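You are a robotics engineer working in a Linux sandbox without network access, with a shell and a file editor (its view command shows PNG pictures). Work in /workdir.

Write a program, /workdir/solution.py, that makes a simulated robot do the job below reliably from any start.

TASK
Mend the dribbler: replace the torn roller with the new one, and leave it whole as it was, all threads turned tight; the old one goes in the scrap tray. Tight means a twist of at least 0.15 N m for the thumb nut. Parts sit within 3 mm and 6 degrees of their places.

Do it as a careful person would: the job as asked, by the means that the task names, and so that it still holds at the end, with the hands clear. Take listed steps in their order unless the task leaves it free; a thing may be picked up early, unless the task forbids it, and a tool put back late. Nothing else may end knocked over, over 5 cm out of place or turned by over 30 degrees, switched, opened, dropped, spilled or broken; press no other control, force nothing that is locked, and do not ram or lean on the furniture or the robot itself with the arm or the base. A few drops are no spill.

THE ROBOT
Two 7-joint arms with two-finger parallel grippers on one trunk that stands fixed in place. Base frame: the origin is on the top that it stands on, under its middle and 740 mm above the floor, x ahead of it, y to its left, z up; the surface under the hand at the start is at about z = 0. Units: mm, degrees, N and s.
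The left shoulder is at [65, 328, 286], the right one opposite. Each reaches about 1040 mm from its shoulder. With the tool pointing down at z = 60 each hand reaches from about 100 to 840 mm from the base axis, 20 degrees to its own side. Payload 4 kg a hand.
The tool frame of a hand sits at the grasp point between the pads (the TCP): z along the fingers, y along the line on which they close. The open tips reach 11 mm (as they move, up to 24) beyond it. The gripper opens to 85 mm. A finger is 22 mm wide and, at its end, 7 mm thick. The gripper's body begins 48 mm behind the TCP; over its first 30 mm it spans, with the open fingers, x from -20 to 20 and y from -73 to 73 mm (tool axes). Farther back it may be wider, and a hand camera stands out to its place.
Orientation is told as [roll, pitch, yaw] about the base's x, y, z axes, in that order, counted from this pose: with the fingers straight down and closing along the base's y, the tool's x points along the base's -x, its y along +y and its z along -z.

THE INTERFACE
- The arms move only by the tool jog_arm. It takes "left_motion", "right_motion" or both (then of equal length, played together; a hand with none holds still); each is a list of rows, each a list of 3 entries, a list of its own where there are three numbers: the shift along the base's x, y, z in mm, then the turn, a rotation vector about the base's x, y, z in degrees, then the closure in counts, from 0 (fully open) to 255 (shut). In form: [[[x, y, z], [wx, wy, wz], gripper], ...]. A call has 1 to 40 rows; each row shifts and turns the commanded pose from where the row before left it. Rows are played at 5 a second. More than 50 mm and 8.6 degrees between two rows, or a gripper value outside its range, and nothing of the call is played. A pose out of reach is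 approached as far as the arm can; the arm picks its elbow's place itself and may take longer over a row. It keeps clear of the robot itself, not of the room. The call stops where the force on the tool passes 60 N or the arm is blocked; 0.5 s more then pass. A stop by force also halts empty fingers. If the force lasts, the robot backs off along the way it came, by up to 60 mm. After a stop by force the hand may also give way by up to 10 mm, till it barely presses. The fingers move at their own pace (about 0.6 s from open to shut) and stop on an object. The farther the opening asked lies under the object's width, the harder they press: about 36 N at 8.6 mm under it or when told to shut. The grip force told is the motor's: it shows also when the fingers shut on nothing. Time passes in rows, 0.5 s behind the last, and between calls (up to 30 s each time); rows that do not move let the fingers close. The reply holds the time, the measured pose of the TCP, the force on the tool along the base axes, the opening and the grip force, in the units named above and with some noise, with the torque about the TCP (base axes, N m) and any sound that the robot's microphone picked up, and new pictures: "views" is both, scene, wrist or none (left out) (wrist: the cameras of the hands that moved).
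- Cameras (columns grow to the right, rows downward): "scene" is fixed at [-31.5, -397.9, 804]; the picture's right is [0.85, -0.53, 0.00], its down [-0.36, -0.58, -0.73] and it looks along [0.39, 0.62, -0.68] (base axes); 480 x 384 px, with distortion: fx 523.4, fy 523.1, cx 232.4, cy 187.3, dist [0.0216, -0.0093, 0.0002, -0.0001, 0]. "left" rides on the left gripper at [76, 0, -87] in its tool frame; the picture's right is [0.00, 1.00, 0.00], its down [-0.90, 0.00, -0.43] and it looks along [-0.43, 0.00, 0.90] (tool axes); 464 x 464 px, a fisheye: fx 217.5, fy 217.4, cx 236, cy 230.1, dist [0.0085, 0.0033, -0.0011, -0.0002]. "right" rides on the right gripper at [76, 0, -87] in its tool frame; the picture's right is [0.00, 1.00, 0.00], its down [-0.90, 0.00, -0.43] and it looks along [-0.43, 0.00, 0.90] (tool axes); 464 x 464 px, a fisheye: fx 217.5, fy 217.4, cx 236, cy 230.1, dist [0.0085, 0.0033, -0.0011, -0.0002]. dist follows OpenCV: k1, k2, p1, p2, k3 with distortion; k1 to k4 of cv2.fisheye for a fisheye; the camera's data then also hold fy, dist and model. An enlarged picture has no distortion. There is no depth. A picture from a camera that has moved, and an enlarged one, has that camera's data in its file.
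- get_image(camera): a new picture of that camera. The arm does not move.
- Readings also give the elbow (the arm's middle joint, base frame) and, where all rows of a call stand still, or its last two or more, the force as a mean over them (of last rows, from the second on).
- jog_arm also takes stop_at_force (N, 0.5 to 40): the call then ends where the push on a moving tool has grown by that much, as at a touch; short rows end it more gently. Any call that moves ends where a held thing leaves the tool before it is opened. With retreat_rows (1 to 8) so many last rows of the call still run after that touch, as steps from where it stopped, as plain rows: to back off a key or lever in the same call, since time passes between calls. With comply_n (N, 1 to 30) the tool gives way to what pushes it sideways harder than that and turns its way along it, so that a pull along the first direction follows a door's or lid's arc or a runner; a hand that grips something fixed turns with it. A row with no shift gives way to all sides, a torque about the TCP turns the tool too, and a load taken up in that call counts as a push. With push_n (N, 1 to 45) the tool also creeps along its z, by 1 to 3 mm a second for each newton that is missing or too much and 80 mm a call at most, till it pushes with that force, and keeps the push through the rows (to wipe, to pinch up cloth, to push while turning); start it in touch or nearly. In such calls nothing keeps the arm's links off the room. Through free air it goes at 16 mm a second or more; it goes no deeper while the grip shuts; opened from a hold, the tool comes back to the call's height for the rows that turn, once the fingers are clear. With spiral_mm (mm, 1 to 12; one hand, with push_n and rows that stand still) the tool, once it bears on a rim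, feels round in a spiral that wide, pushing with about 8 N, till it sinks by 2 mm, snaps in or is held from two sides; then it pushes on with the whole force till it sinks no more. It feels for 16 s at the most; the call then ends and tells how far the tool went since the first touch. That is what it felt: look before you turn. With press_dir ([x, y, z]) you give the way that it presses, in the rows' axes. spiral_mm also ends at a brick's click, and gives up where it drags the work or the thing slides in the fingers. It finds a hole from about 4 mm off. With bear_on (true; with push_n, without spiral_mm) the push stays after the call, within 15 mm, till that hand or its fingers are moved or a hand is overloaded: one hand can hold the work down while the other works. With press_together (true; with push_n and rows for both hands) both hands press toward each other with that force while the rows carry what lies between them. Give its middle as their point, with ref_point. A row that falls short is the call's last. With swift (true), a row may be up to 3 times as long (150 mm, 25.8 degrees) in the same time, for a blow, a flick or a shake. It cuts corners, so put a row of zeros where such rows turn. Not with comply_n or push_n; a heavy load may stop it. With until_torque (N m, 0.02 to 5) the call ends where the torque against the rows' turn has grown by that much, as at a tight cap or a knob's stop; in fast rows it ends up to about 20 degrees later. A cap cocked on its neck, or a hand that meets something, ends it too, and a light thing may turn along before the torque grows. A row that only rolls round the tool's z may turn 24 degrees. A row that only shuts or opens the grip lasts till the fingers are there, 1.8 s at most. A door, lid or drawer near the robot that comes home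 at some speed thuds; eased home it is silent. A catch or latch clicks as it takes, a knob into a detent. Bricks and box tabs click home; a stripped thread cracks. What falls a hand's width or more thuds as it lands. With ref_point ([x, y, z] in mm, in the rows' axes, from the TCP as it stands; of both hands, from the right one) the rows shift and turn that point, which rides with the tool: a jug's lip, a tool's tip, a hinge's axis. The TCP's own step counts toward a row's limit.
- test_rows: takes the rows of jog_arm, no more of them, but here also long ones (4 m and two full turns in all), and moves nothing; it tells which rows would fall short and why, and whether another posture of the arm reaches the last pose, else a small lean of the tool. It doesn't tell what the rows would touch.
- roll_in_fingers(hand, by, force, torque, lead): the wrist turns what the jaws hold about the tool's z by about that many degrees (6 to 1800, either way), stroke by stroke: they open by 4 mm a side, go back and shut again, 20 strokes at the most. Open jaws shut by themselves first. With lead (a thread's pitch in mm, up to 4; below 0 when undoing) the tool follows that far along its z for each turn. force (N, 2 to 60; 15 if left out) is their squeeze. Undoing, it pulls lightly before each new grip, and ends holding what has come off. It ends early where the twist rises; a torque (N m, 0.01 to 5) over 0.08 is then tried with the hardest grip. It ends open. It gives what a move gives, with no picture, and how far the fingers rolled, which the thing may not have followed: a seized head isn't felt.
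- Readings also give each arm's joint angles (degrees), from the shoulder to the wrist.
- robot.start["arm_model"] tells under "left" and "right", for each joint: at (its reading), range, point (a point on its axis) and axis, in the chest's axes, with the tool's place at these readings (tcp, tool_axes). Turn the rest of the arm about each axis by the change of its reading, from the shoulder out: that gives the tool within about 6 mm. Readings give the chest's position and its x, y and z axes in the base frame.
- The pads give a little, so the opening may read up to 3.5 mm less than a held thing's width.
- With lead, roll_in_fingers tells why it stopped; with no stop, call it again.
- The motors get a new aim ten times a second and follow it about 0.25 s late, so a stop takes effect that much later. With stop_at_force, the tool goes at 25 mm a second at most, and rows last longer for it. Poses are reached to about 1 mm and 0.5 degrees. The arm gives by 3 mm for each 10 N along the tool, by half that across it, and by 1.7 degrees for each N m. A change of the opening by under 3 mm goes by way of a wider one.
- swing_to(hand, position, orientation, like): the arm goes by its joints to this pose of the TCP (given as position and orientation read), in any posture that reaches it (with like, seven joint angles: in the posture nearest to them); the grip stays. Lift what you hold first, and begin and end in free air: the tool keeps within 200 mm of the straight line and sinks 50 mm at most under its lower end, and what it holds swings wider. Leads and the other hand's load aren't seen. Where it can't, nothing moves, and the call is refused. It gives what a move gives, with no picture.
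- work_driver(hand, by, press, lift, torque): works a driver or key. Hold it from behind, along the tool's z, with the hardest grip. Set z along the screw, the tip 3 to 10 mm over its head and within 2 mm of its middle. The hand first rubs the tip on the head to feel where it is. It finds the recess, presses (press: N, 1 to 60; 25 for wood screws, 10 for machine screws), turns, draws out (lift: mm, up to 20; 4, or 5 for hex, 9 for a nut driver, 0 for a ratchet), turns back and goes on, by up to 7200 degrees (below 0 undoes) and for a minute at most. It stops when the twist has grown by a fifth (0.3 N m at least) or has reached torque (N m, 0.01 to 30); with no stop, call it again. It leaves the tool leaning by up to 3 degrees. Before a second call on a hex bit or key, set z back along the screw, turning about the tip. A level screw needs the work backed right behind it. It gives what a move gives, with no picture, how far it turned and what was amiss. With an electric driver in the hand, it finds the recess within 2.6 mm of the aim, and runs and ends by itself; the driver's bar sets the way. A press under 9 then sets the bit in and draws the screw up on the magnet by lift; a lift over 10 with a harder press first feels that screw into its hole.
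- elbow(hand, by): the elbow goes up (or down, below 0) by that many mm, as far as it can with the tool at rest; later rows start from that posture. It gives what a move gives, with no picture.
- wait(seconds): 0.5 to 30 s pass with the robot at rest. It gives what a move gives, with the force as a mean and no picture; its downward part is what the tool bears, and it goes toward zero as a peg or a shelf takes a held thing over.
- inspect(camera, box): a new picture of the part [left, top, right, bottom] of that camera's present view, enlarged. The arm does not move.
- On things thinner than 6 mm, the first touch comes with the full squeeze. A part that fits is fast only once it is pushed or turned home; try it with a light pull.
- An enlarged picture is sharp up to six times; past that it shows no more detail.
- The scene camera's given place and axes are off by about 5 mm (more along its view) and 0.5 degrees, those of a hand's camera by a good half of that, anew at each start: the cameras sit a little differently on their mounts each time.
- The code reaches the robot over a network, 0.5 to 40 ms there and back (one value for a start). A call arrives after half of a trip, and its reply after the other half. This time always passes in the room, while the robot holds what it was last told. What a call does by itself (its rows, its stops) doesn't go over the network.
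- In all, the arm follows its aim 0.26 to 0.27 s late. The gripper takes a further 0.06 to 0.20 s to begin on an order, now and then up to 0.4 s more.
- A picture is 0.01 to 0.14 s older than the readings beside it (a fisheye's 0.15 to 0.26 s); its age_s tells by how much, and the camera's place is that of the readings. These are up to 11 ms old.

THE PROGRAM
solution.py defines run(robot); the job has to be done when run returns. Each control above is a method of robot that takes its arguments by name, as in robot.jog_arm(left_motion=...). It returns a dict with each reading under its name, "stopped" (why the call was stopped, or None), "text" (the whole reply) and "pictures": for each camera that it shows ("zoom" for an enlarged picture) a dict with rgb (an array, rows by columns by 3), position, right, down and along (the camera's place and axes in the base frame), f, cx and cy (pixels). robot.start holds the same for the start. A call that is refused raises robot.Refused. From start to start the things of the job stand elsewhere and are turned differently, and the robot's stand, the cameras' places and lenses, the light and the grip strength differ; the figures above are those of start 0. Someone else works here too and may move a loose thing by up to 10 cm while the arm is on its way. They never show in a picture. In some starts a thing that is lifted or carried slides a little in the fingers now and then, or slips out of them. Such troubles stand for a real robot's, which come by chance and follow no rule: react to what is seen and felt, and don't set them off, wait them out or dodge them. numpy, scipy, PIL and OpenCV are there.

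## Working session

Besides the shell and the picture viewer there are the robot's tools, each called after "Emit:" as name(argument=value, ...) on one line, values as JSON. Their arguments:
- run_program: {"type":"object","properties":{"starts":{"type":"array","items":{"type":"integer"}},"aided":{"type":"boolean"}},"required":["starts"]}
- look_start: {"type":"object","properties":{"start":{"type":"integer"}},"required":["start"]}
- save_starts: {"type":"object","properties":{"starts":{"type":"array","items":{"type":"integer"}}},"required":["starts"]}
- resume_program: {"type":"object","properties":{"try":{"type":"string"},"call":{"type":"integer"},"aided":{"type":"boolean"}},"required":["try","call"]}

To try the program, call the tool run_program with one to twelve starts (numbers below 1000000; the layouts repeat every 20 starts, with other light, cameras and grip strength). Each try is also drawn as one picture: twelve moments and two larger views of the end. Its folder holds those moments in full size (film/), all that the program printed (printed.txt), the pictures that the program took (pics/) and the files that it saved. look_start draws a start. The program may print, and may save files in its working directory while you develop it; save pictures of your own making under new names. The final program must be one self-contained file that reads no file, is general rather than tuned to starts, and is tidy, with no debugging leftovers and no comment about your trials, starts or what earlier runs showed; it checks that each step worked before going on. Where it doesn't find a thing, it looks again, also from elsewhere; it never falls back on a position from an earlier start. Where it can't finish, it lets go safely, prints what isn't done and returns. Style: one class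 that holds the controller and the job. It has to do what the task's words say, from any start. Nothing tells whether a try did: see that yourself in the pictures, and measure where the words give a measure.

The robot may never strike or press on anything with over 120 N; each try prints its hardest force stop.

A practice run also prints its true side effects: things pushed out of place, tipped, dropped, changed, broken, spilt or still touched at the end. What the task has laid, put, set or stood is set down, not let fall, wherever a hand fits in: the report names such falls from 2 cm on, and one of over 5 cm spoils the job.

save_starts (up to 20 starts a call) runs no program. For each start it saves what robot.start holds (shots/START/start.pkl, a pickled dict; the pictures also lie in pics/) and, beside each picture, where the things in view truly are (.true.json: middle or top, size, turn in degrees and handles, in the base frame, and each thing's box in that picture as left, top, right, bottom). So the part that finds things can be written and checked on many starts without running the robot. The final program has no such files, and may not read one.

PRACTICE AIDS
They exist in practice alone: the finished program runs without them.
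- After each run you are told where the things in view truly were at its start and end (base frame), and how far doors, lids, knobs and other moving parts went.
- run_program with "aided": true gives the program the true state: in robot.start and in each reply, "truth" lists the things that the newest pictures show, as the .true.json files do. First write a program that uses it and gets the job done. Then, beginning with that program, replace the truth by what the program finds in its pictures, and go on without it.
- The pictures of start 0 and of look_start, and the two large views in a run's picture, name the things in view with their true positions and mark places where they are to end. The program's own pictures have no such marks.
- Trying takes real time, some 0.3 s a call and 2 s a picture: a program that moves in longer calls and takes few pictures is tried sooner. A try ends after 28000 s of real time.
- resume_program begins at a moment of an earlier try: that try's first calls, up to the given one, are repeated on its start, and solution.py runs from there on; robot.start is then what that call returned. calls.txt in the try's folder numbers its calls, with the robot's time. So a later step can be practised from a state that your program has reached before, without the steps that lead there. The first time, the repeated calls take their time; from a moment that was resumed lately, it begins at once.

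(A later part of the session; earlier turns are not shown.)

View /workdir/m.png

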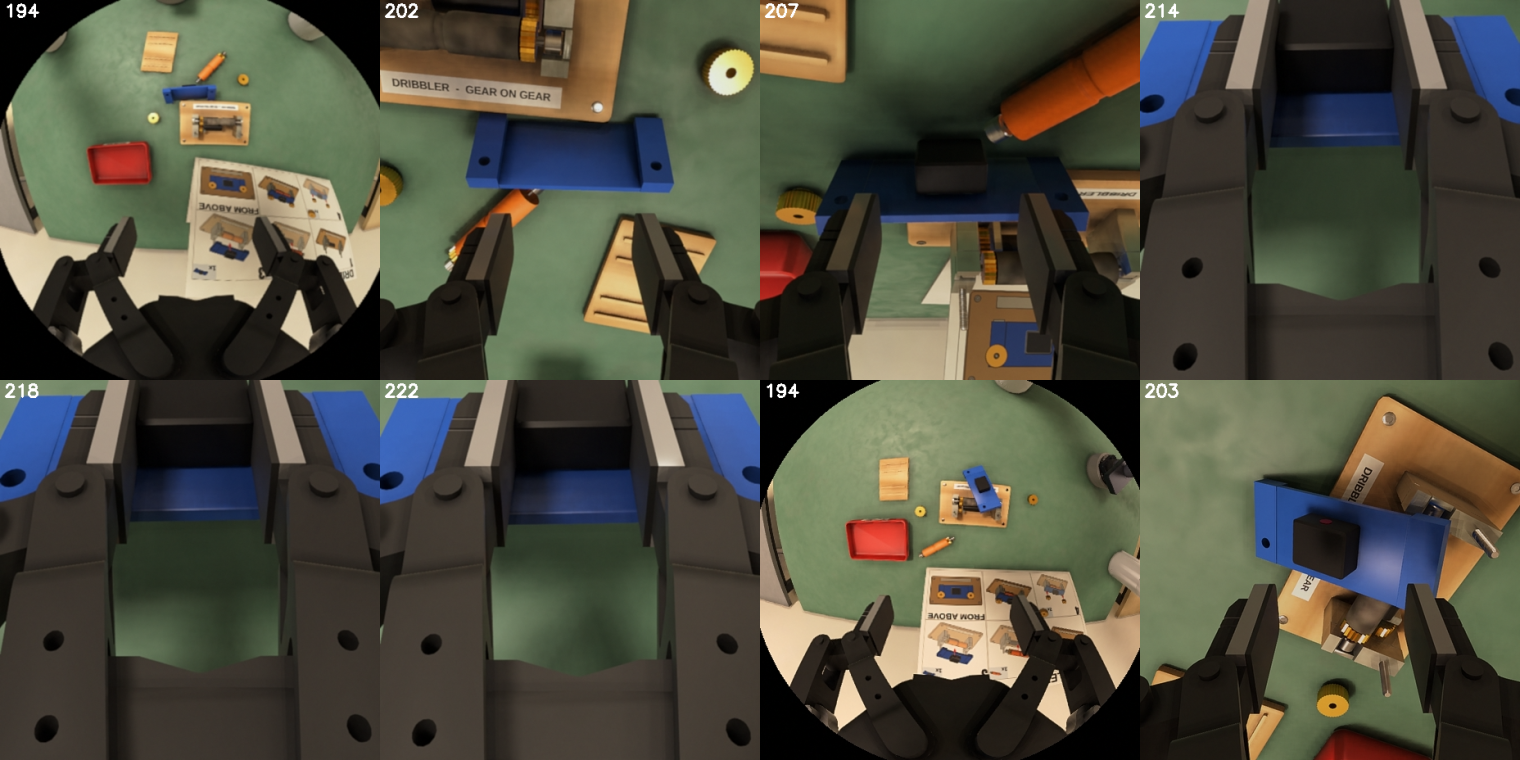

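```bash
cd /workdir && wc -l main.py && sed -n 1,420p main.py
```

```text
1542 main.py
"""Mend the dribbler: swap the torn roller for the new one and close it up again.

One hand does the work and finds everything with its own camera. Lengths are in mm, angles in
degrees, and poses are 4 x 4 matrices in the base frame.
"""
from contextlib import suppress
from types import SimpleNamespace

import cv2
import numpy as np
from numpy.linalg import inv, norm
from scipy import ndimage
from scipy.spatial.transform import Rotation


# ---------------------------------------------------------------- geometry

def turn(vector):
    return Rotation.from_rotvec(vector, degrees=True).as_matrix()


def turn_vector(axes):
    return Rotation.from_matrix(axes).as_rotvec(degrees=True)


def frame(place=(0, 0, 0), axes=np.eye(3)):
    pose = np.eye(4)
    pose[:3, :3], pose[:3, 3] = axes, place
    return pose


def level(x=0., y=0., z=0., yaw=0.):
    return frame((x, y, z), turn([0, 0, yaw]))


def pitched(angle):
    return frame(axes=turn([0, angle, 0]))


def apply(pose, points):
    return np.asarray(points, float) @ pose[:3, :3].T + pose[:3, 3]


def heading(pose):
    """Direction of the pose's x axis about the vertical."""
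    return np.degrees(np.arctan2(pose[1, 0], pose[0, 0]))


def wrap(angle):
    return (angle + 180) % 360 - 180


def gap(a, b):
    """Level distance between two poses."""
    return norm(a[:2, 3] - b[:2, 3])


def likeness(a, b):
    """One for equal poses, fading as they differ."""
    return np.exp(-norm(a[:3, 3] - b[:3, 3]) / 30 - norm(turn_vector(a[:3, :3].T @ b[:3, :3])) / 30)


def nudged(pose, change, axes=np.eye(3)):
    """The pose shifted by change[:3] and turned in place by change[3:], both along the axes."""
    return frame(pose[:3, 3] + axes @ change[:3], turn(axes @ change[3:]) @ pose[:3, :3])


def unrolled(pose, up):
    """The pose turned about its own x axis till its z axis is as near to up as it gets."""
    side = np.cross(up, pose[:3, 0])
    side /= norm(side)
    return frame(pose[:3, 3], np.column_stack([pose[:3, 0], side, np.cross(pose[:3, 0], side)]))


def box(x0, x1, y0, y1, z0, z1):
    return np.array([[x, y, z] for x in (x0, x1) for y in (y0, y1) for z in (z0, z1)], float)


def solid(corners):
    """Points all through a box."""
    spans = [np.linspace(low, high, int((high - low) / 6) + 2) for low, high in zip(corners.min(0), corners.max(0))]
    return np.stack(np.meshgrid(*spans), -1).reshape(-1, 3)


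def ring(radius, z):
    angle = np.radians(np.arange(0, 360, 12))
    return np.column_stack([radius * np.cos(angle), radius * np.sin(angle), np.full(len(angle), z)])


# ---------------------------------------------------------------- the hand and the dribbler

DOWN = frame(axes=np.diag([-1., 1., -1.]))      # the tool with its fingers straight down
UP = np.array([0., 0., 1.])
STILL = [0., 0., 0.]
SHUT, WIDE = 0., 85.
UPPER_ARM, FOREARM, WRIST = 421., 314., 309.    # the last from the wrist's middle to the TCP
TIP = 23.3                                      # how far the fingertips reach beyond the TCP
NUT_OPENING = 31.                               # round a nut on its stud; any wider meets the bridge's block
LEANS = (-25., 60.)                             # how far the hand can pitch near the table; camera up is positive
SWING = 120.                                    # a stroke at a nut takes the wrist this far either way


def tool_yaw(tool):
    return np.degrees(np.arctan2(-tool[0, 1], tool[1, 1]))


def righted(tool):
    """The tool pose as it is or, if it leans far, with the fingers straight down."""
    return tool if tool[2, 2] < -.8 else level(*tool[:3, 3], tool_yaw(tool)) @ DOWN


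def between(start, goal, step=35., spin=0.):
    """Tool poses straight from start to goal, turning about the vertical the way that is nearest to `spin`."""
    yaw = tool_yaw(start), tool_yaw(goal)
    lean = [turn_vector((level(yaw=-y) @ pose @ DOWN)[:3, :3]) for y, pose in zip(yaw, (start, goal))]
    spin += wrap(yaw[1] - yaw[0] - spin)
    shift = goal[:3, 3] - start[:3, 3]
    count = int(max(1, np.ceil(norm(shift) / step), np.ceil(np.hypot(spin, norm(lean[1] - lean[0])) / 8)))
    return [level(*start[:3, 3] + shift * t, yaw[0] + spin * t)
            @ frame(axes=turn(lean[0] + (lean[1] - lean[0]) * t)) @ DOWN for t in np.linspace(0, 1, count + 1)]


def finger_points(opening, side, back):
    """Points in one finger and its links, in the tool frame, up to `back` behind the TCP."""
    behind = np.arange(-TIP, back, 3.2)
    knots = [-TIP, -17.2, -17, 25, 48, 75]
    half = np.interp(behind, knots, [11, 11, 11, 14, 20, 38])
    thick = np.interp(behind, knots, [7.5, 7.5, 13.5, 32, 50, 54])
    return np.array([[x * w, side * (opening / 2 + y * t), -z]
                     for z, w, t in zip(behind, half, thick)
                     for x in np.linspace(-1, 1, 7) for y in np.linspace(0, 1, 5)])


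def hand_points(opening):
    camera_body = [[x, y, -68] for x in range(20, 101, 8) for y in range(-24, 25, 8)]
    wrist = [ring(40, -back) for back in range(70, 130, 10)] + [ring(80, -back) for back in range(130, 311, 30)]
    return np.vstack([finger_points(opening, 1, 75), finger_points(opening, -1, 75), camera_body, *wrist])


# The dribbler's frame lies on the table under the bridge's middle, with x towards the studs.
PLATE = box(-55, 45, -80, 80, 0, 8)
CHEEKS = [box(-25, 24, 40, 52, 0, 46), box(-25, 24, -52, -40, 0, 46)]
STUDS = [box(9, 15, 43, 49, 0, 68), box(9, 15, -49, -43, 0, 68)]
DRIVE = [box(-5, 11, -28, 13, 0, 32), box(-9, 15, -38, -24, 0, 36)]
BODY = [PLATE, *CHEEKS, *STUDS, *DRIVE]
COVER = [box(-23, 23, -54, 54, 0, 55), box(-13, 10, -15, 15, 0, 71),       # the bridge in its place
         ring(12, 69) + [12, -46, 0], ring(12, 69) + [12, 46, 0]]           # and the nuts on it
ROLLER_SEAT = level(-11, 0, 40, -90)            # a roller's x axis points to its gear
BRIDGE_SEAT = level(z=46)
NUT_SEATS = [level(12, -46, 55), level(12, 46, 55)]
THREAD_RISE = 5.                                # a nut's height over its seat where the thread begins
STROKE_RISE = .8 * SWING / 180                  # from the thread's pitch
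TIGHT = 0.23                                    # N m, with a margin over the 0.15 asked for
RUBBER = (-36.5, 30.5)                          # the ends of the rubber along a roller
TRAY = np.array([[x * 80, y * 50, z] for x, y in ((1, .8), (.87, 1)) for x in (x, -x) for y in (y, -y) for z in (0, 30)])
LEAFLET_SLOPE, LEAFLET_DEPTH = 265 / 193, 200.


# ---------------------------------------------------------------- colours

def chroma(rgb, tint=(0., 0.)):
    """Red and blue against green, as logarithms counted from the table's tint, and lightness."""
    logs = np.log(np.asarray(rgb, np.float32) + 8)
    return SimpleNamespace(r=logs[..., 0] - logs[..., 1] - tint[0],
                           b=logs[..., 2] - logs[..., 1] - tint[1], light=logs.max(-1), green=logs[..., 1])


def table_tint(picture):
    c = chroma(picture['rgb'][60:250, 100:360])
    table = (c.r < -.04) & (c.b < -.12) & (c.light > 4)
    return np.median(c.r[table]), np.median(c.b[table])


def ramp(value, low, high):
    return np.clip((value - low) / (high - low), 0, 1)


def not_table(c):
    return ramp(np.hypot(c.r, c.b), .04, .24)


def warm(c):
    return ramp(c.r, .05, .32)


def wooden(c):
    return (c.r > .2) & (c.r < .65) & (c.b > -.4) & (c.b < 0)


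def pale(c):
    return (abs(c.r - .23) < .15) & (abs(c.b - .2) < .2)


def blue(c):
    return ramp(c.b - c.r, 0, .6)


def red(c):
    return ramp(c.r, .6, 1) * ramp(c.b, -.4, -.15)


def orange(c):
    return ramp(c.r, .38, .72) * ramp(-c.b, .15, .45) * ramp(c.r + .5 * c.b, .05, .3) * ramp(c.light, 3.9, 4.6)


def gleaming_orange(c):
    return orange(c) + .55 * warm(c) * ramp(c.light, 3.9, 4.6)


def brass(c):
    return ramp(-c.b, .3, .55) * ramp(c.r + .5 * c.b, .3, .15)


def gleaming_brass(c):
    white = ramp(c.green, 5.3, 5.48) * not_table(c) * ramp(c.r, .45, .33)
    bluish = ramp(c.green, 4.75, 4.95) * ramp(c.light, 5.1, 5.3) * ramp(c.b - c.r, .1, .35)
    return np.maximum(brass(c), np.maximum(white, bluish))


def grey(c):
    return ramp(np.hypot(c.r - .3, c.b - .07), .27, .12) * ramp(c.light, 5.35, 5.15)


def black(c):
    return ramp(c.light, 4.9, 4.6) * ramp(c.r, -.05, .1) * ramp(c.b - c.r, .5, .3)


def dark(c):
    return -(c.light + c.b) / .5


# ---------------------------------------------------------------- pictures

def camera(picture, pose, tint):
    return SimpleNamespace(
        rgb=picture['rgb'].astype(np.float32), pose=pose, tint=tint, hidden=None,
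        f=np.array([picture['f'], picture.get('fy', picture['f'])]),
        centre=np.array([picture['cx'], picture['cy']]),
        dist=picture['dist'] if picture.get('model') == 'fisheye' else None)


def given_pose(picture):
    axes = np.column_stack([picture[name] for name in ('right', 'down', 'along')])
    return frame(picture['position'], Rotation.from_matrix(axes).as_matrix())


def project(cam, points):
    q = (np.asarray(points, float) - cam.pose[:3, 3]) @ cam.pose[:3, :3]
    if cam.dist is None:
        return q[..., :2] / np.maximum(q[..., 2:], 1) * cam.f + cam.centre
    radius = np.hypot(q[..., 0], q[..., 1]) + 1e-9
    angle = np.arctan2(radius, q[..., 2])
    bent = angle * np.polyval([*cam.dist[::-1], 1], angle ** 2)
    return q[..., :2] * (bent / radius)[..., None] * cam.f + cam.centre


def sample(image, px):
    px = np.asarray(px, np.float32)
    return cv2.remap(image, px[..., 0], px[..., 1], cv2.INTER_LINEAR)


def colours(cam, points):
    """The chroma that the picture shows at a list of points."""
    return chroma(sample(cam.rgb, project(cam, points)[None])[0], cam.tint)


def visible(cam, px):
    return sample(cam.hidden, px) + (sample(np.ones_like(cam.hidden), px) == 0) == 0


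def fill_hull(mask, px):
    cv2.fillConvexPoly(mask, cv2.convexHull(np.round(px).astype(np.int32)), 1)
    return mask


# ---------------------------------------------------------------- fitting outlines

def outline(rim, colour, keep=lambda points, pose: True):
    """rim(camera, pose) gives a thing's border, inside which it has this colour; keep picks the parts to trust."""
    return SimpleNamespace(rim=rim, colour=colour, keep=keep)


def convex_rim(corners):
    def rim(cam, pose):
        px = project(cam, apply(pose, corners)).astype(np.float32)
        return corners[cv2.convexHull(px, returnPoints=False).ravel()]
    return rim


def rubber_rim(cam, pose):
    """The border of a roller's rubber as the camera sees it; the gear hides one end face."""
    eye = apply(inv(pose), cam.pose[:3, 3])
    half = np.arccos(9 / max(np.hypot(eye[1], eye[2]), 10))
    plain_end = 2 * np.pi - half if eye[0] < RUBBER[0] else -half
    angle = np.arctan2(eye[2], eye[1]) + np.r_[np.linspace(-half, half, 16), np.linspace(half, plain_end, 16)]
    return np.column_stack([np.repeat(RUBBER[::-1], 16), 9 * np.cos(angle), 9 * np.sin(angle)])


def bore_rim(cam, pose):
    """The mouth of a nut's bore that faces the camera."""
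    return ring(2.9, 14 if apply(inv(pose), cam.pose[:3, 3])[2] > 7 else 0)


def bridge_rim(cam, pose):
    """The border of the bridge's deck and, if it is seen from below, of its feet."""
    from_below = apply(inv(pose), cam.pose[:3, 3])[2] < 9
    return convex_rim(box(-22.9, 22.9, -53.9, 53.9, 0 if from_below else 6, 9))(cam, pose)


def solid_on_bridge(points, pose):
    y, z = abs(points[:, 1]), points[:, 2]
    return (z > 8.9) | np.where(z < 5.9, y > 38, y < 32)


def clear_on_nut(points, pose):
    """Of a nut that lies flat only the upper face, since its side mirrors what is round it."""
    z, upright = points[:, 2], pose[2, 2]
    return (z - 9) * np.sign(upright) > 4.9 if abs(upright) > .7 else abs(z - 2) > 1.9


def rubber_outlines(sides, ends):
    """The two sides of a roller's rubber, its end at the gear and its plain end, by their colours."""
    return [outline(rubber_rim, sides, lambda p, _: (p[:, 0] > RUBBER[0]) & (p[:, 0] < RUBBER[1])),
            outline(rubber_rim, ends, lambda p, _: p[:, 0] >= RUBBER[1]),
            outline(rubber_rim, ends, lambda p, _: p[:, 0] <= RUBBER[0])]


PLATE_OUTLINE = outline(convex_rim(PLATE), warm)
BRIDGE_OUTLINE = outline(bridge_rim, blue, solid_on_bridge)
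TRAY_OUTLINE = outline(convex_rim(TRAY), red)
NUT_OUTLINE = outline(convex_rim(np.vstack([ring(6.9, 0), ring(11.6, 4), ring(11.6, 14)])), gleaming_brass, clear_on_nut)
BORE_OUTLINE = outline(bore_rim, dark)


def trace(cam, pose, shape, reach):
    """Seeks the outline's edge within `reach` pixels of where the pose puts it.

    Gives the points of the outline that were matched, their normals and matches in the picture,
    and how many points were in view.
    """
    rim = shape.rim(cam, pose)
    px = project(cam, apply(pose, rim))
    side = np.roll(px, -1, 0) - px
    length = norm(side, axis=1)
    ends = np.cumsum(length)
    along = np.linspace(0, ends[-1], 2 * int(np.clip(ends[-1] / 3, 8, 900)) + 1)[1::2]
    k = np.searchsorted(ends, along)
    points = rim[k] + (np.roll(rim, -1, 0) - rim)[k] * (1 - (ends[k] - along) / length[k])[:, None]
    outward = np.sign(np.sum(px[:, 0] * side[:, 1] - px[:, 1] * side[:, 0]))
    normals = outward * side[k, ::-1] * [1, -1] / length[k, None]
    px = project(cam, apply(pose, points))

    offsets = np.arange(-reach - 3, reach + 3.1, .5)
    rays = px[:, None] + normals[:, None] * offsets[:, None]
    rgb = sample(cam.rgb, rays)
    score = shape.colour(chroma(rgb, cam.tint))
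    fall = score[:, 4:-6] - score[:, 6:-4] + .5 * (score[:, :-10] - score[:, 10:])
    best = np.argmax(fall[:, 1:-1] - .1 * abs(offsets[6:-6]) / reach, 1) + 6
    window = np.arange(len(px))[:, None], best[:, None] + np.arange(-6, 7)
    rgb, score = rgb[window], score[window]
    inner, outer = rgb[:, :2].mean(1), rgb[:, -2:].mean(1)
    contrast = np.maximum(np.sum((inner - outer) ** 2, 1), 1)
    share = np.einsum('nkc,nc->nk', rgb[:, 2:-2] - outer[:, None], inner - outer) / contrast[:, None]
    matches = px + normals * (offsets[best] - 2.25 + .5 * np.clip(share, 0, 1).sum(1))[:, None]

    shown = visible(cam, px[None])[0] & shape.keep(points, pose)
    good = shown & visible(cam, rays[window]).all(1) & (score[:, :2].mean(1) - score[:, -2:].mean(1) > .45)
    return points[good], normals[good], matches[good], shown.sum()


def fit(scene, spread, reaches=(24, 12, 6, 3)):
    """Finds the numbers x that lay scene(x), a list of (camera, pose, outline), on the pictures.

    spread tells how far each number may be from zero. Also gives the share of the edges that fit.
    """
    x, stiffness = np.zeros(len(spread)), 1 / np.square(spread)
    for reach in reaches:
        traced = [trace(*item, reach) for item in scene(x)]

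        def misses(trial):
            return np.concatenate([np.sum((project(cam, apply(pose, points)) - matches) * normals, 1)
                                   for (cam, pose, _), (points, normals, matches, _) in zip(scene(trial), traced)])

        for scale in (reach, reach / 2, reach / 4, reach / 4):
            miss = misses(x)
            slope = np.column_stack([(misses(x + step) - miss) * 100 for step in np.eye(len(x)) / 100])
            weighted = slope.T / (1 + (miss / scale) ** 2)
            x = x - np.linalg.solve(weighted @ slope + np.diag(stiffness), weighted @ miss + stiffness * x)
    return x, np.sum(abs(misses(x)) < 2) / max(sum(item[3] for item in traced), 20)


def fit_pose(cams, guess, outlines, spread, axes=np.eye(3), reaches=(32, 16, 8, 4, 3)):
    def scene(change):
        pose = nudged(guess, change, axes)
        return [(cam, pose, shape) for cam in cams for shape in outlines]

    change, quality = fit(scene, spread, reaches)
    return nudged(guess, change, axes), quality


def best_fit(cams, guess, outlines, spread, axes=np.eye(3)):
    """The best of three fits that begin at different places along the part's x axis."""
    fits = [fit_pose(cams, guess @ level(shift), outlines, spread, axes) for shift in (0, -7, 7)]
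    return max(fits, key=lambda found: found[1] - gap(found[0], guess) / 400)


def gear_ahead(cam, roller):
    """How much more brass there is at the end of the rubber to which the x axis points than at the other."""
    eye = apply(inv(roller), cam.pose[:3, 3])
    angle = np.arctan2(eye[2], eye[1]) + np.linspace(-1, 1, 15)
    band = np.array([[s, 8.5 * np.cos(a), 8.5 * np.sin(a)] for s in range(-6, 15) for a in angle])
    ahead = colours(cam, apply(roller, band + [RUBBER[1], 0, 0]))
    behind = colours(cam, apply(roller, band * [-1, 1, 1] + [RUBBER[0], 0, 0]))
    return brass(ahead).mean() - brass(behind).mean()


def holes_ahead(cam, bridge, x):
    """Whether the blue is broken, by holes or nuts, on the side to which the x axis points."""
    spots = np.vstack([ring(r, 9) + [x, y, 0] for r in (.7, 1.8) for y in (-46, 46)])
    ahead, behind = (colours(cam, apply(bridge, spots * [side, 1, 1])) for side in (1, -1))
```

```bash
cd /workdir && sed -n 420,800p main.py
```

```text
    ahead, behind = (colours(cam, apply(bridge, spots * [side, 1, 1])) for side in (1, -1))
    return np.mean(blue(ahead) * np.exp(ahead.light)) < np.mean(blue(behind) * np.exp(behind.light))


def block_shown(cams, bridge):
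    """How far the pictures are black where the bridge's block should be, or blue where its deck hides it."""
    block, agreement = solid(box(-7, 7, -10, 10, 14, 22)), []
    for cam in cams:
        eye = apply(inv(bridge), cam.pose[:3, 3])
        crossing = block[:, 0] + (eye[0] - block[:, 0]) * (block[:, 2] - 9) / np.maximum(block[:, 2] - eye[2], 1)
        c = colours(cam, apply(bridge, block))
        agreement.append(np.where((eye[2] < 9) & (abs(crossing) < 23), blue(c), black(c)))
    return np.mean(agreement)


# ---------------------------------------------------------------- the table from above

CELL = 2.
GRID = np.stack(np.meshgrid(np.arange(0, 820, CELL), np.arange(-850, 850, CELL), [0.], indexing='ij'), -1)[:, :, 0]


def cells(points):
    index = np.round((points[..., :2] - GRID[0, 0, :2]) / CELL).astype(int)
    return tuple(np.clip(index[..., k], 0, GRID.shape[k] - 1) for k in (0, 1))


def away(pose):
    """Each cell's level distance from the pose."""
    return norm(GRID[..., :2] - pose[:2, 3], axis=-1)


def peak(score):
    return GRID[np.unravel_index(score.argmax(), score.shape)]


def footprint(points):
    return fill_hull(np.zeros(GRID.shape[:2], np.uint8), np.column_stack(cells(points)[::-1])) > 0


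def shadow(view, points):
    """The cells that a convex thing covers in a view from above, with a small rim."""
    dropped = view.eye + (points - view.eye) * (view.eye[2] / (view.eye[2] - points[:, 2:]))
    return ndimage.binary_dilation(footprint(dropped), iterations=2)


def from_above(cam, laden=False):
    """Lays a fisheye picture on the table, and tells what stands on the table from what does not."""
    px = project(cam, GRID)
    off = px - cam.centre
    seen = (off[..., 1] < 20) & (norm(off, axis=-1) < 238) & (abs(off) < 224).all(-1)
    if laden:
        seen &= (off[..., 1] < -75) | (abs(off[..., 0]) > 115)
    c = chroma(sample(cam.rgb, px), cam.tint)
    bare = seen & (not_table(c) < .5) & (c.light > 3.4)
    labels, _ = ndimage.label(ndimage.binary_opening(seen & (bare | ~pale(c))))
    mostly_table = np.flatnonzero(np.bincount(labels[bare & (labels > 0)], minlength=1) > 1500)
    table = ndimage.binary_fill_holes(np.isin(labels, mostly_table))
    return SimpleNamespace(cam=cam, eye=cam.pose[:3, 3], c=c, seen=seen, table=table, bare=bare & table)


def patches(view, mask, z, lengths, widths):
    """The level poses, x along the length, of the patches of this size on the table, taken to be at height z."""
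    found, mask = [], mask & view.seen & view.table
    for border in cv2.findContours(mask.astype(np.uint8), cv2.RETR_LIST, cv2.CHAIN_APPROX_NONE)[0]:
        spots = view.eye + (GRID[border[:, 0, 1], border[:, 0, 0]] - view.eye) * (1 - z / view.eye[2])
        (x, y), (length, width), yaw = cv2.minAreaRect(spots[:, :2].astype(np.float32))
        if length < width:
            length, width, yaw = width, length, yaw + 90
        outer = cv2.contourArea(border, oriented=True) < 0
        if outer and lengths[0] < length + CELL < lengths[1] and widths[0] < width + CELL < widths[1]:
            found.append(level(x, y, z, yaw))
    return found


def spot_dribbler(view):
    """The dribbler is a blue bar on a wooden plate with table round it, unlike its printed likeness."""
    for bar in patches(view, blue(view.c) > .6, 55, (88, 125), (36, 62)):
        pose = level(*bar[:2, 3], 0, heading(bar) + 90)
        if not holes_ahead(view.cam, pose @ BRIDGE_SEAT, 15):
            pose = pose @ level(yaw=180)
        plate = footprint(apply(pose, PLATE))
        around = footprint(apply(pose, box(-80, 70, -105, 105, 0, 0))) & ~plate
        if wooden(view.c)[plate].mean() > .2 and view.bare[around].mean() > .3:
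            return pose
    return None


def spot_tray(view):
    return next((p @ level(z=-25) for p in patches(view, red(view.c) > .5, 25, (140, 190), (82, 128))), None)


def is_empty(cam, tray):
    floor = apply(tray, [[x, y, 12] for x in range(-30, 31, 4) for y in range(-38, 39, 2)])
    return red(colours(cam, floor)).mean() > .9


def spot_leaflet(view, near):
    """The footprint of the leaning leaflet, from the longest straight border of the table nearby."""
    border = GRID[view.table & ndimage.binary_dilation(view.seen & ~view.table)][:, :2] - near[:2, 3]
    close = border[norm(border, axis=1) < 300]
    votes = np.array([np.histogram(close @ level(yaw=yaw)[:2, 0], np.arange(40, 305, 5))[0] for yaw in range(360)])
    yaw, depth = np.unravel_index(votes.argmax(), votes.shape)
    if votes.max() < 35:
        return None
    pose = level(*near[:2, 3], 0, yaw) @ level(42.5 + 5 * depth)
    local = apply(inv(pose), np.column_stack([border + near[:2, 3], np.zeros(len(border))]))
    along = np.sort(local[abs(local[:, 0]) < 6, 1])
    run = max(np.split(along, np.flatnonzero(np.diff(along) > 110) + 1), key=len)
    return SimpleNamespace(pose=pose, span=(run[0] - 6, run[-1] + 6))


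# ---------------------------------------------------------------- the loose parts

def part(name, outlines, bounds, **measures):
    """width: between the pads; opening: to take it; hold: the TCP's height over its origin;
    room: the bare table that it needs round it."""
    return SimpleNamespace(name=name, outlines=outlines, bounds=bounds, **measures)


ROLLER = dict(bounds=box(-53, 53, -9, 9, -9, 9), width=18, opening=32, hold=17, room=78)
NEW_ROLLER = part('new roller', rubber_outlines(gleaming_orange, orange), **ROLLER)
TORN_ROLLER = part('torn roller', rubber_outlines(grey, grey), **ROLLER)
NUT = part('thumb nut', [NUT_OUTLINE, BORE_OUTLINE], box(-12, 12, -12, 12, 0, 14),
           width=24, opening=36, hold=27.5, room=55)
BRIDGE = part('bridge', [BRIDGE_OUTLINE], box(-23, 23, -54, 54, 0, 25),
              width=30, opening=46, hold=35, room=88)
UPTURNED_BRIDGE = part('bridge', BRIDGE.outlines, BRIDGE.bounds, width=46, opening=56, hold=-8, room=88)
BRIDGE_REVERSED = level(z=12) @ pitched(180)        # the same deck with the block on its other side
ROLLER_REVERSED = level(sum(RUBBER), 0, 0, 180)     # the same rubber with the gear at its other end
NUT_REVERSED = level(z=18) @ pitched(180)           # the same knurl with the boss on its other side
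NUT_ON_RIM = level(z=12) @ pitched(90) @ level(z=-9)


def grey_bars(view):
    """The merits and level poses of the bars that look like the torn roller: grey, of its size, brass at an end."""
    c, shade = view.c, view.c.light - np.median(view.c.light[view.bare])
    rubber = ramp(np.hypot(c.r - .32, c.b - .04), .1, .05) * ramp(shade, -.8, -.55) * ramp(shade, .4, .25) * view.seen
    bar = np.zeros((61, 61), np.float32)
    bar[16:45, 28:33], bar[16:45, [21, 22, 38, 39]], bar[[2, 3, 4, 56, 57, 58], 28:33] = 1 / 145, -.6 / 116, -.7 / 30
    yaws = np.arange(0, 180, 7.5)
    scores = np.array([cv2.filter2D(rubber.astype(np.float32), -1, ndimage.rotate(bar, yaw, reshape=False, order=1))
                       for yaw in yaws])
    score, found = scores.max(0) * ndimage.maximum_filter(view.table, 41), []
    end, flank = solid(box(24, 48, -8, 8, 0, 0)), solid(box(-30, 30, 18, 30, 0, 0))
    while score.max() > .5:
        spot = peak(score)
        pose = level(*view.eye + (spot - view.eye) * (1 - 9 / view.eye[2]), yaws[scores[(..., *cells(spot))].argmax()])
        gear, paper = (max(colour(colours(view.cam, apply(pose, side * points))).mean() for side in (1, -1))
                       for colour, points in ((brass, end), (pale, flank)))
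        found.append((score.max() + 6 * min(gear, .04) - .3 * paper, pose))
        score[away(frame(spot)) < 45] = 0
    return found


def sightings(view, item):
    """How well and where the view shows something like this part, if it lay on the table."""
    c = view.c
    if item is TORN_ROLLER:
        return [(merit, p @ level(-np.mean(RUBBER))) for merit, p in grey_bars(view)]
    if item is NEW_ROLLER:
        return [(1, p @ level(-np.mean(RUBBER))) for p in patches(view, orange(c) > .5, 9, (48, 95), (9, 30))]
    if item is BRIDGE:
        return [(1, p @ level(z=-9, yaw=90)) for p in patches(view, blue(c) > .6, 9, (88, 145), (12, 72))]
    masks = ~view.bare, ndimage.binary_closing(brass(c) > .5)
    return [(1, p @ level(z=-9)) for mask in masks for p in patches(view, mask, 9, (19, 42), (11, 38))
            if gleaming_brass(colours(view.cam, apply(p, ring(5, 0)))).mean() > .25]


def guesses_from(eye, item, sighting):
    """The poses that a part may have, the likeliest first, if it was sighted so from this eye."""
    sight = eye - sighting[:3, 3]
    poses = [level(*sight * rise / sight[2]) @ sighting for rise in (0, 14, 30, 46, 60)]
    if item is NUT:
        return poses + [pose @ level(yaw=yaw) @ NUT_ON_RIM for pose in poses[:2] for yaw in range(0, 180, 30)]
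    slopes = [frame(axes=turn(axis * angle)) for axis in np.eye(3)[int(item is not BRIDGE):2] for angle in (35, -35)]
    on_edge = [poses[1] @ pitched(angle) for angle in (125, -125) if item is BRIDGE]
    return poses + on_edge + [pose @ slope for pose in poses[1:4:2] for slope in slopes]


def fit_part(cams, item, guess):
    """The pose of a part that lies near the guess in all these pictures, and how well it fits."""
    spread = [8, 8, 6, .5, .5, 15] if item is NUT else [8, 8, 6, 5, 5, 8]
    pose, quality = best_fit(cams, guess, item.outlines, spread)
    if item is NUT:
        fits = [fit_pose(cams, pose @ way_up, item.outlines, spread) for way_up in (np.eye(4), NUT_REVERSED)]
        pose, quality = max(fits, key=lambda found: found[1])
    if item is BRIDGE:
        if block_shown(cams, pose) < .5:
            pose, quality = fit_pose(cams, pose @ BRIDGE_REVERSED, item.outlines, spread)
        quality *= min(block_shown(cams, pose) + .1, 1)
        if not holes_ahead(cams[-1], pose, 12):
            pose = pose @ level(yaw=180)
    if item in (NEW_ROLLER, TORN_ROLLER):
        if sum(gear_ahead(cam, pose) for cam in cams) < 0:
            pose = pose @ ROLLER_REVERSED
        pose, quality = fit_pose(cams, pose, item.outlines[:2], spread, reaches=(20, 12, 6, 3))
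        pose = unrolled(pose, UP)
    return pose, quality


def grasps(item, pose):
    """The tool poses in which a part that lies so can be taken, each with a cost.

    A nut that has toppled is taken with the hand leaning back, so that leaning forward rights it.
    So is a bridge that stands on its edge; one that lies on its back is first set on its edge.
    """
    if item is UPTURNED_BRIDGE:
        return [(abs(shift) / 5, pose @ level(0, shift, item.hold, yaw)) for shift in (0, 20, -20) for yaw in (90, -90)]
    if item is BRIDGE and pose[2, 2] < abs(pose[2, 0]):
        beside = pose @ level(z=21.5) @ pitched(90 * np.sign(pose[2, 0]))
        return [(rise, beside @ level(z=21 + rise, yaw=yaw) @ DOWN) for rise in (0, 2, 4) for yaw in (0, 180)]
    if item is BRIDGE:
        return [(0, pose @ level(z=item.hold, yaw=yaw) @ DOWN) for yaw in (0, 180)]
    if item is not NUT:
        return [(abs(shift) / 5 + 2 * (abs(shift) > 9) + abs(lean) / 6 + rise,
                 pose @ frame((shift, 0, 0), turn([lean, 0, 0])) @ level(z=item.hold + rise, yaw=yaw) @ DOWN)
                for shift in (0, 7, -7, 15, -15, 23, -23) for lean in (0, 8, -8, 16, -16, 26, -26)
                for rise in (0, 2.5) for yaw in (0, 180)]
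    middle, (x, y, z) = apply(pose, [0, 0, 9]), pose[:3, 2]
    yaws = range(0, 360, 15) if abs(z) > .9 else [np.degrees(np.arctan2(-y, -x)) + yaw for yaw in (0, 180)]
    leans = [(0, 0)] if z > .9 else [(0, LEANS[0]), (8, LEANS[0] / 2), (16, 0)]
    inset = level(-6, 0, -21.5) if z < -.9 else level(z=9 - item.hold)
    shifts = (0, 6, -6) if abs(z) > .9 else (0, 6, -6, 11, -11)
    poses = [(cost + shift ** 2 / 12, level(*middle, yaw) @ pitched(lean) @ DOWN @ level(shift) @ inset)
             for yaw in yaws for cost, lean in leans for shift in shifts]
    return [(cost + 18 * (grasp[:3, 0] @ pose[:3, 2] < -.6), grasp) for cost, grasp in poses]


def crowding(heights):
    """A function that tells how near a set of points comes to what stands on the table."""
    widened = [cv2.dilate(heights.astype(np.float32), cv2.getStructuringElement(cv2.MORPH_ELLIPSE, (size, size)))
               for size in (7, 5, 3, 1)]

    def cost(points):
        where = cells(points)
        hits = np.array([np.sum(points[:, 2] < wide[where] + .8) for wide in widened])
        return (hits > 0) @ [1, 2, 6, 25] + hits[-1] / 5
    return cost


def required(found, name):
    if found is None:
        raise LookupError(f'the {name} is not to be seen')
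    return found


class DribblerMender:
    """Moves the arms and does the job.

    A LookupError means that a part is not where it should be, and the step is tried again;
    a RuntimeError ends the job.
    """

    def __init__(self, robot):
        self.robot = robot
        self.reply = robot.start
        self.hand = self.worker = self.helper = None
        self.aim = self.opening = None          # what the moving hand was last told
        self.mounts, self.aside = {}, {}        # for each hand, its camera's pose on it and where it waits
        self.load = self.held = None            # the part in the hand, and its pose in the tool frame
        self.slack = 0.                         # how much lower the part may hang, if that pose is in doubt
        self.dribbler = self.leaflet = self.view = None
        self.clutter = np.full(GRID.shape[:2], 32.)
        self.covered = True                     # whether the bridge is on
        self.roller_out = False                 # whether the torn roller has left its seat
        self.studs = [SimpleNamespace(seat=None, has_nut=True) for _ in NUT_SEATS]
        self.bad_places, self.false_leads, self.failed_grasps = [], [], []

    # ------------------------------------------------------------ readings and motion

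    def reading(self, name):
        return self.reply[f'{self.hand}_{name}']

    def tool(self):
        axes = Rotation.from_euler('xyz', self.reading('orientation'), degrees=True).as_matrix()
        return frame(self.reading('position'), axes) @ DOWN

    def use(self, hand):
        """Makes this hand the one that moves and looks."""
        self.hand, self.opening = hand, WIDE
        self.aim = self.tool()
        self.mounts.setdefault(hand, inv(self.aim) @ given_pose(self.robot.start['pictures'][hand]))

    def shoulder(self, hand=None):
        joint = self.robot.start['arm_model'][hand or self.hand]['point'][1]
        return level(*(np.array(self.robot.start['chest position']) + joint))

    def bearing(self, pose):
        x, y = pose[:2, 3] - self.shoulder()[:2, 3]
        return np.degrees(np.arctan2(y, x))

    def posture(self, goal):
        """The wrist's distance from the shoulder, its bend and its roll at the goal, with the elbow at its highest."""
        line = apply(goal, [0, 0, -WRIST]) - self.shoulder()[:3, 3]
        span = norm(line)
        drop = np.arccos(np.clip((span ** 2 + FOREARM ** 2 - UPPER_ARM ** 2) / (2 * span * FOREARM), -1, 1))
        slope = max(np.arcsin(line[2] / span) - drop, -1.5)
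        outward = np.r_[line[:2] / norm(line[:2]), 0]
        x, y, z = (outward * np.cos(slope) + UP * np.sin(slope)) @ goal[:3, :3]
        bend = np.arctan2((outward * np.sin(slope) - UP * np.cos(slope)) @ goal[:3, 2], z)
        return SimpleNamespace(span=span, bend=np.degrees(bend), roll=np.degrees(np.arctan2(y, x)))

    def last_joint(self):
        """The last joint's angle, counted anticlockwise from above for either arm."""
        arm = self.robot.start['arm_model'][self.hand]
        return -np.sign(np.dot(arm['axis'][6], arm['tool_axes'][2])) * self.reading('joint angles')[6]

    def wrist(self, goal=None):
        """The last joint's angle, now or at the goal, if the elbow were at its highest.

        It is zero where the tool's x axis points away from the shoulder.
        """
        joint = self.last_joint()
        now = joint + wrap(self.posture(self.aim).roll - joint)
        if goal is None:
            return now
        then = self.posture(goal).roll
        return then + 360 * np.sign(now) if abs(then) > 172 and then * now < 0 else then

    def upright(self, place, wrist):
        """The tool pointing down at this place, with the last joint at this angle."""
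        return level(*place, self.bearing(frame(place)) + wrist - 180) @ DOWN

    def stretch(self, goal):
        """A cost that grows as the goal takes the arm too far out or in, or the wrist too straight or bent."""
        arm = self.posture(goal)
        return (max(arm.span - 705, 255 - arm.span, 0) + max(arm.bend - 105, 15 - arm.bend, 0)) / 5

    def strain(self, goal):
        """The stretch, and a cost that grows as the goal takes the last joint far, or towards its stops."""
        wrist = self.wrist(goal)
        return self.stretch(goal) + max(abs(wrist) - 140, 0) / 20 + abs(wrist - self.wrist()) / 250

    def row(self, shift=STILL, spin=STILL):
        counts = int(np.clip(round((WIDE - self.opening) * 3), 0, 255))
        return [[float(v) for v in shift], [float(v) for v in spin], counts]

    def way_to(self, goal, step=35.):
        return between(self.aim, goal, step)

    def roomy_way_to(self, goal, step):
        """Poses that turn the way the wrist has room for, and never while the tool leans far."""
        start, end = righted(self.aim), righted(goal)
        wrist = self.wrist() + wrap(self.posture(start).roll - self.wrist())
        way = between(start, end, step, self.wrist(end) - wrist + wrap(self.bearing(end) - self.bearing(start)))
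        if start is not self.aim:
            way = between(self.aim, start) + way[1:]
        return way if end is goal else way + between(end, goal)[1:]

    def rows_along(self, way):
        return [self.row(b[:3, 3] - a[:3, 3], turn_vector(b[:3, :3] @ a[:3, :3].T)) for a, b in zip(way, way[1:])]

    def rolling(self, angle):
        count = int(np.ceil(abs(angle) / 20.01))
        return [self.row(spin=UP * angle / count) for _ in range(count)]

    def play(self, rows, **options):
        """Plays the rows and keeps track of the commanded pose. Tells whether they were stopped."""
        for first in range(0, len(rows), 40):
            batch = rows[first:first + 40]
            self.reply = self.robot.jog_arm(**{f'{self.hand}_motion': batch}, **options)
            for shift, spin, _ in batch:
                self.aim = nudged(self.aim, np.r_[shift, spin])
            if self.reply['stopped'] or 'push_n' in options:
                self.aim = self.tool()
                break
        if self.load and self.reading('gripper_width') < self.load.width - 6:
            lost, self.load, self.slack = self.load, None, 0.
            raise LookupError(f'the {lost.name} slipped out of the fingers')
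        return bool(self.reply['stopped'])

    def settle(self, tolerance=8.):
        """Draws the aim a little towards the pose that is read in free air; tells whether the two agree."""
        tool = self.tool()
        miss = np.r_[tool[:3, 3] - self.aim[:3, 3], turn_vector(tool[:3, :3] @ self.aim[:3, :3].T)]
        there = norm(miss[:3]) < tolerance and norm(miss[3:]) < tolerance / 2
        self.aim = nudged(self.aim, miss * .2) if there else tool
        return there

    def follow(self, way):
        """Moves through free air along these poses. If it cannot get to the last, it goes back the way it came."""
```

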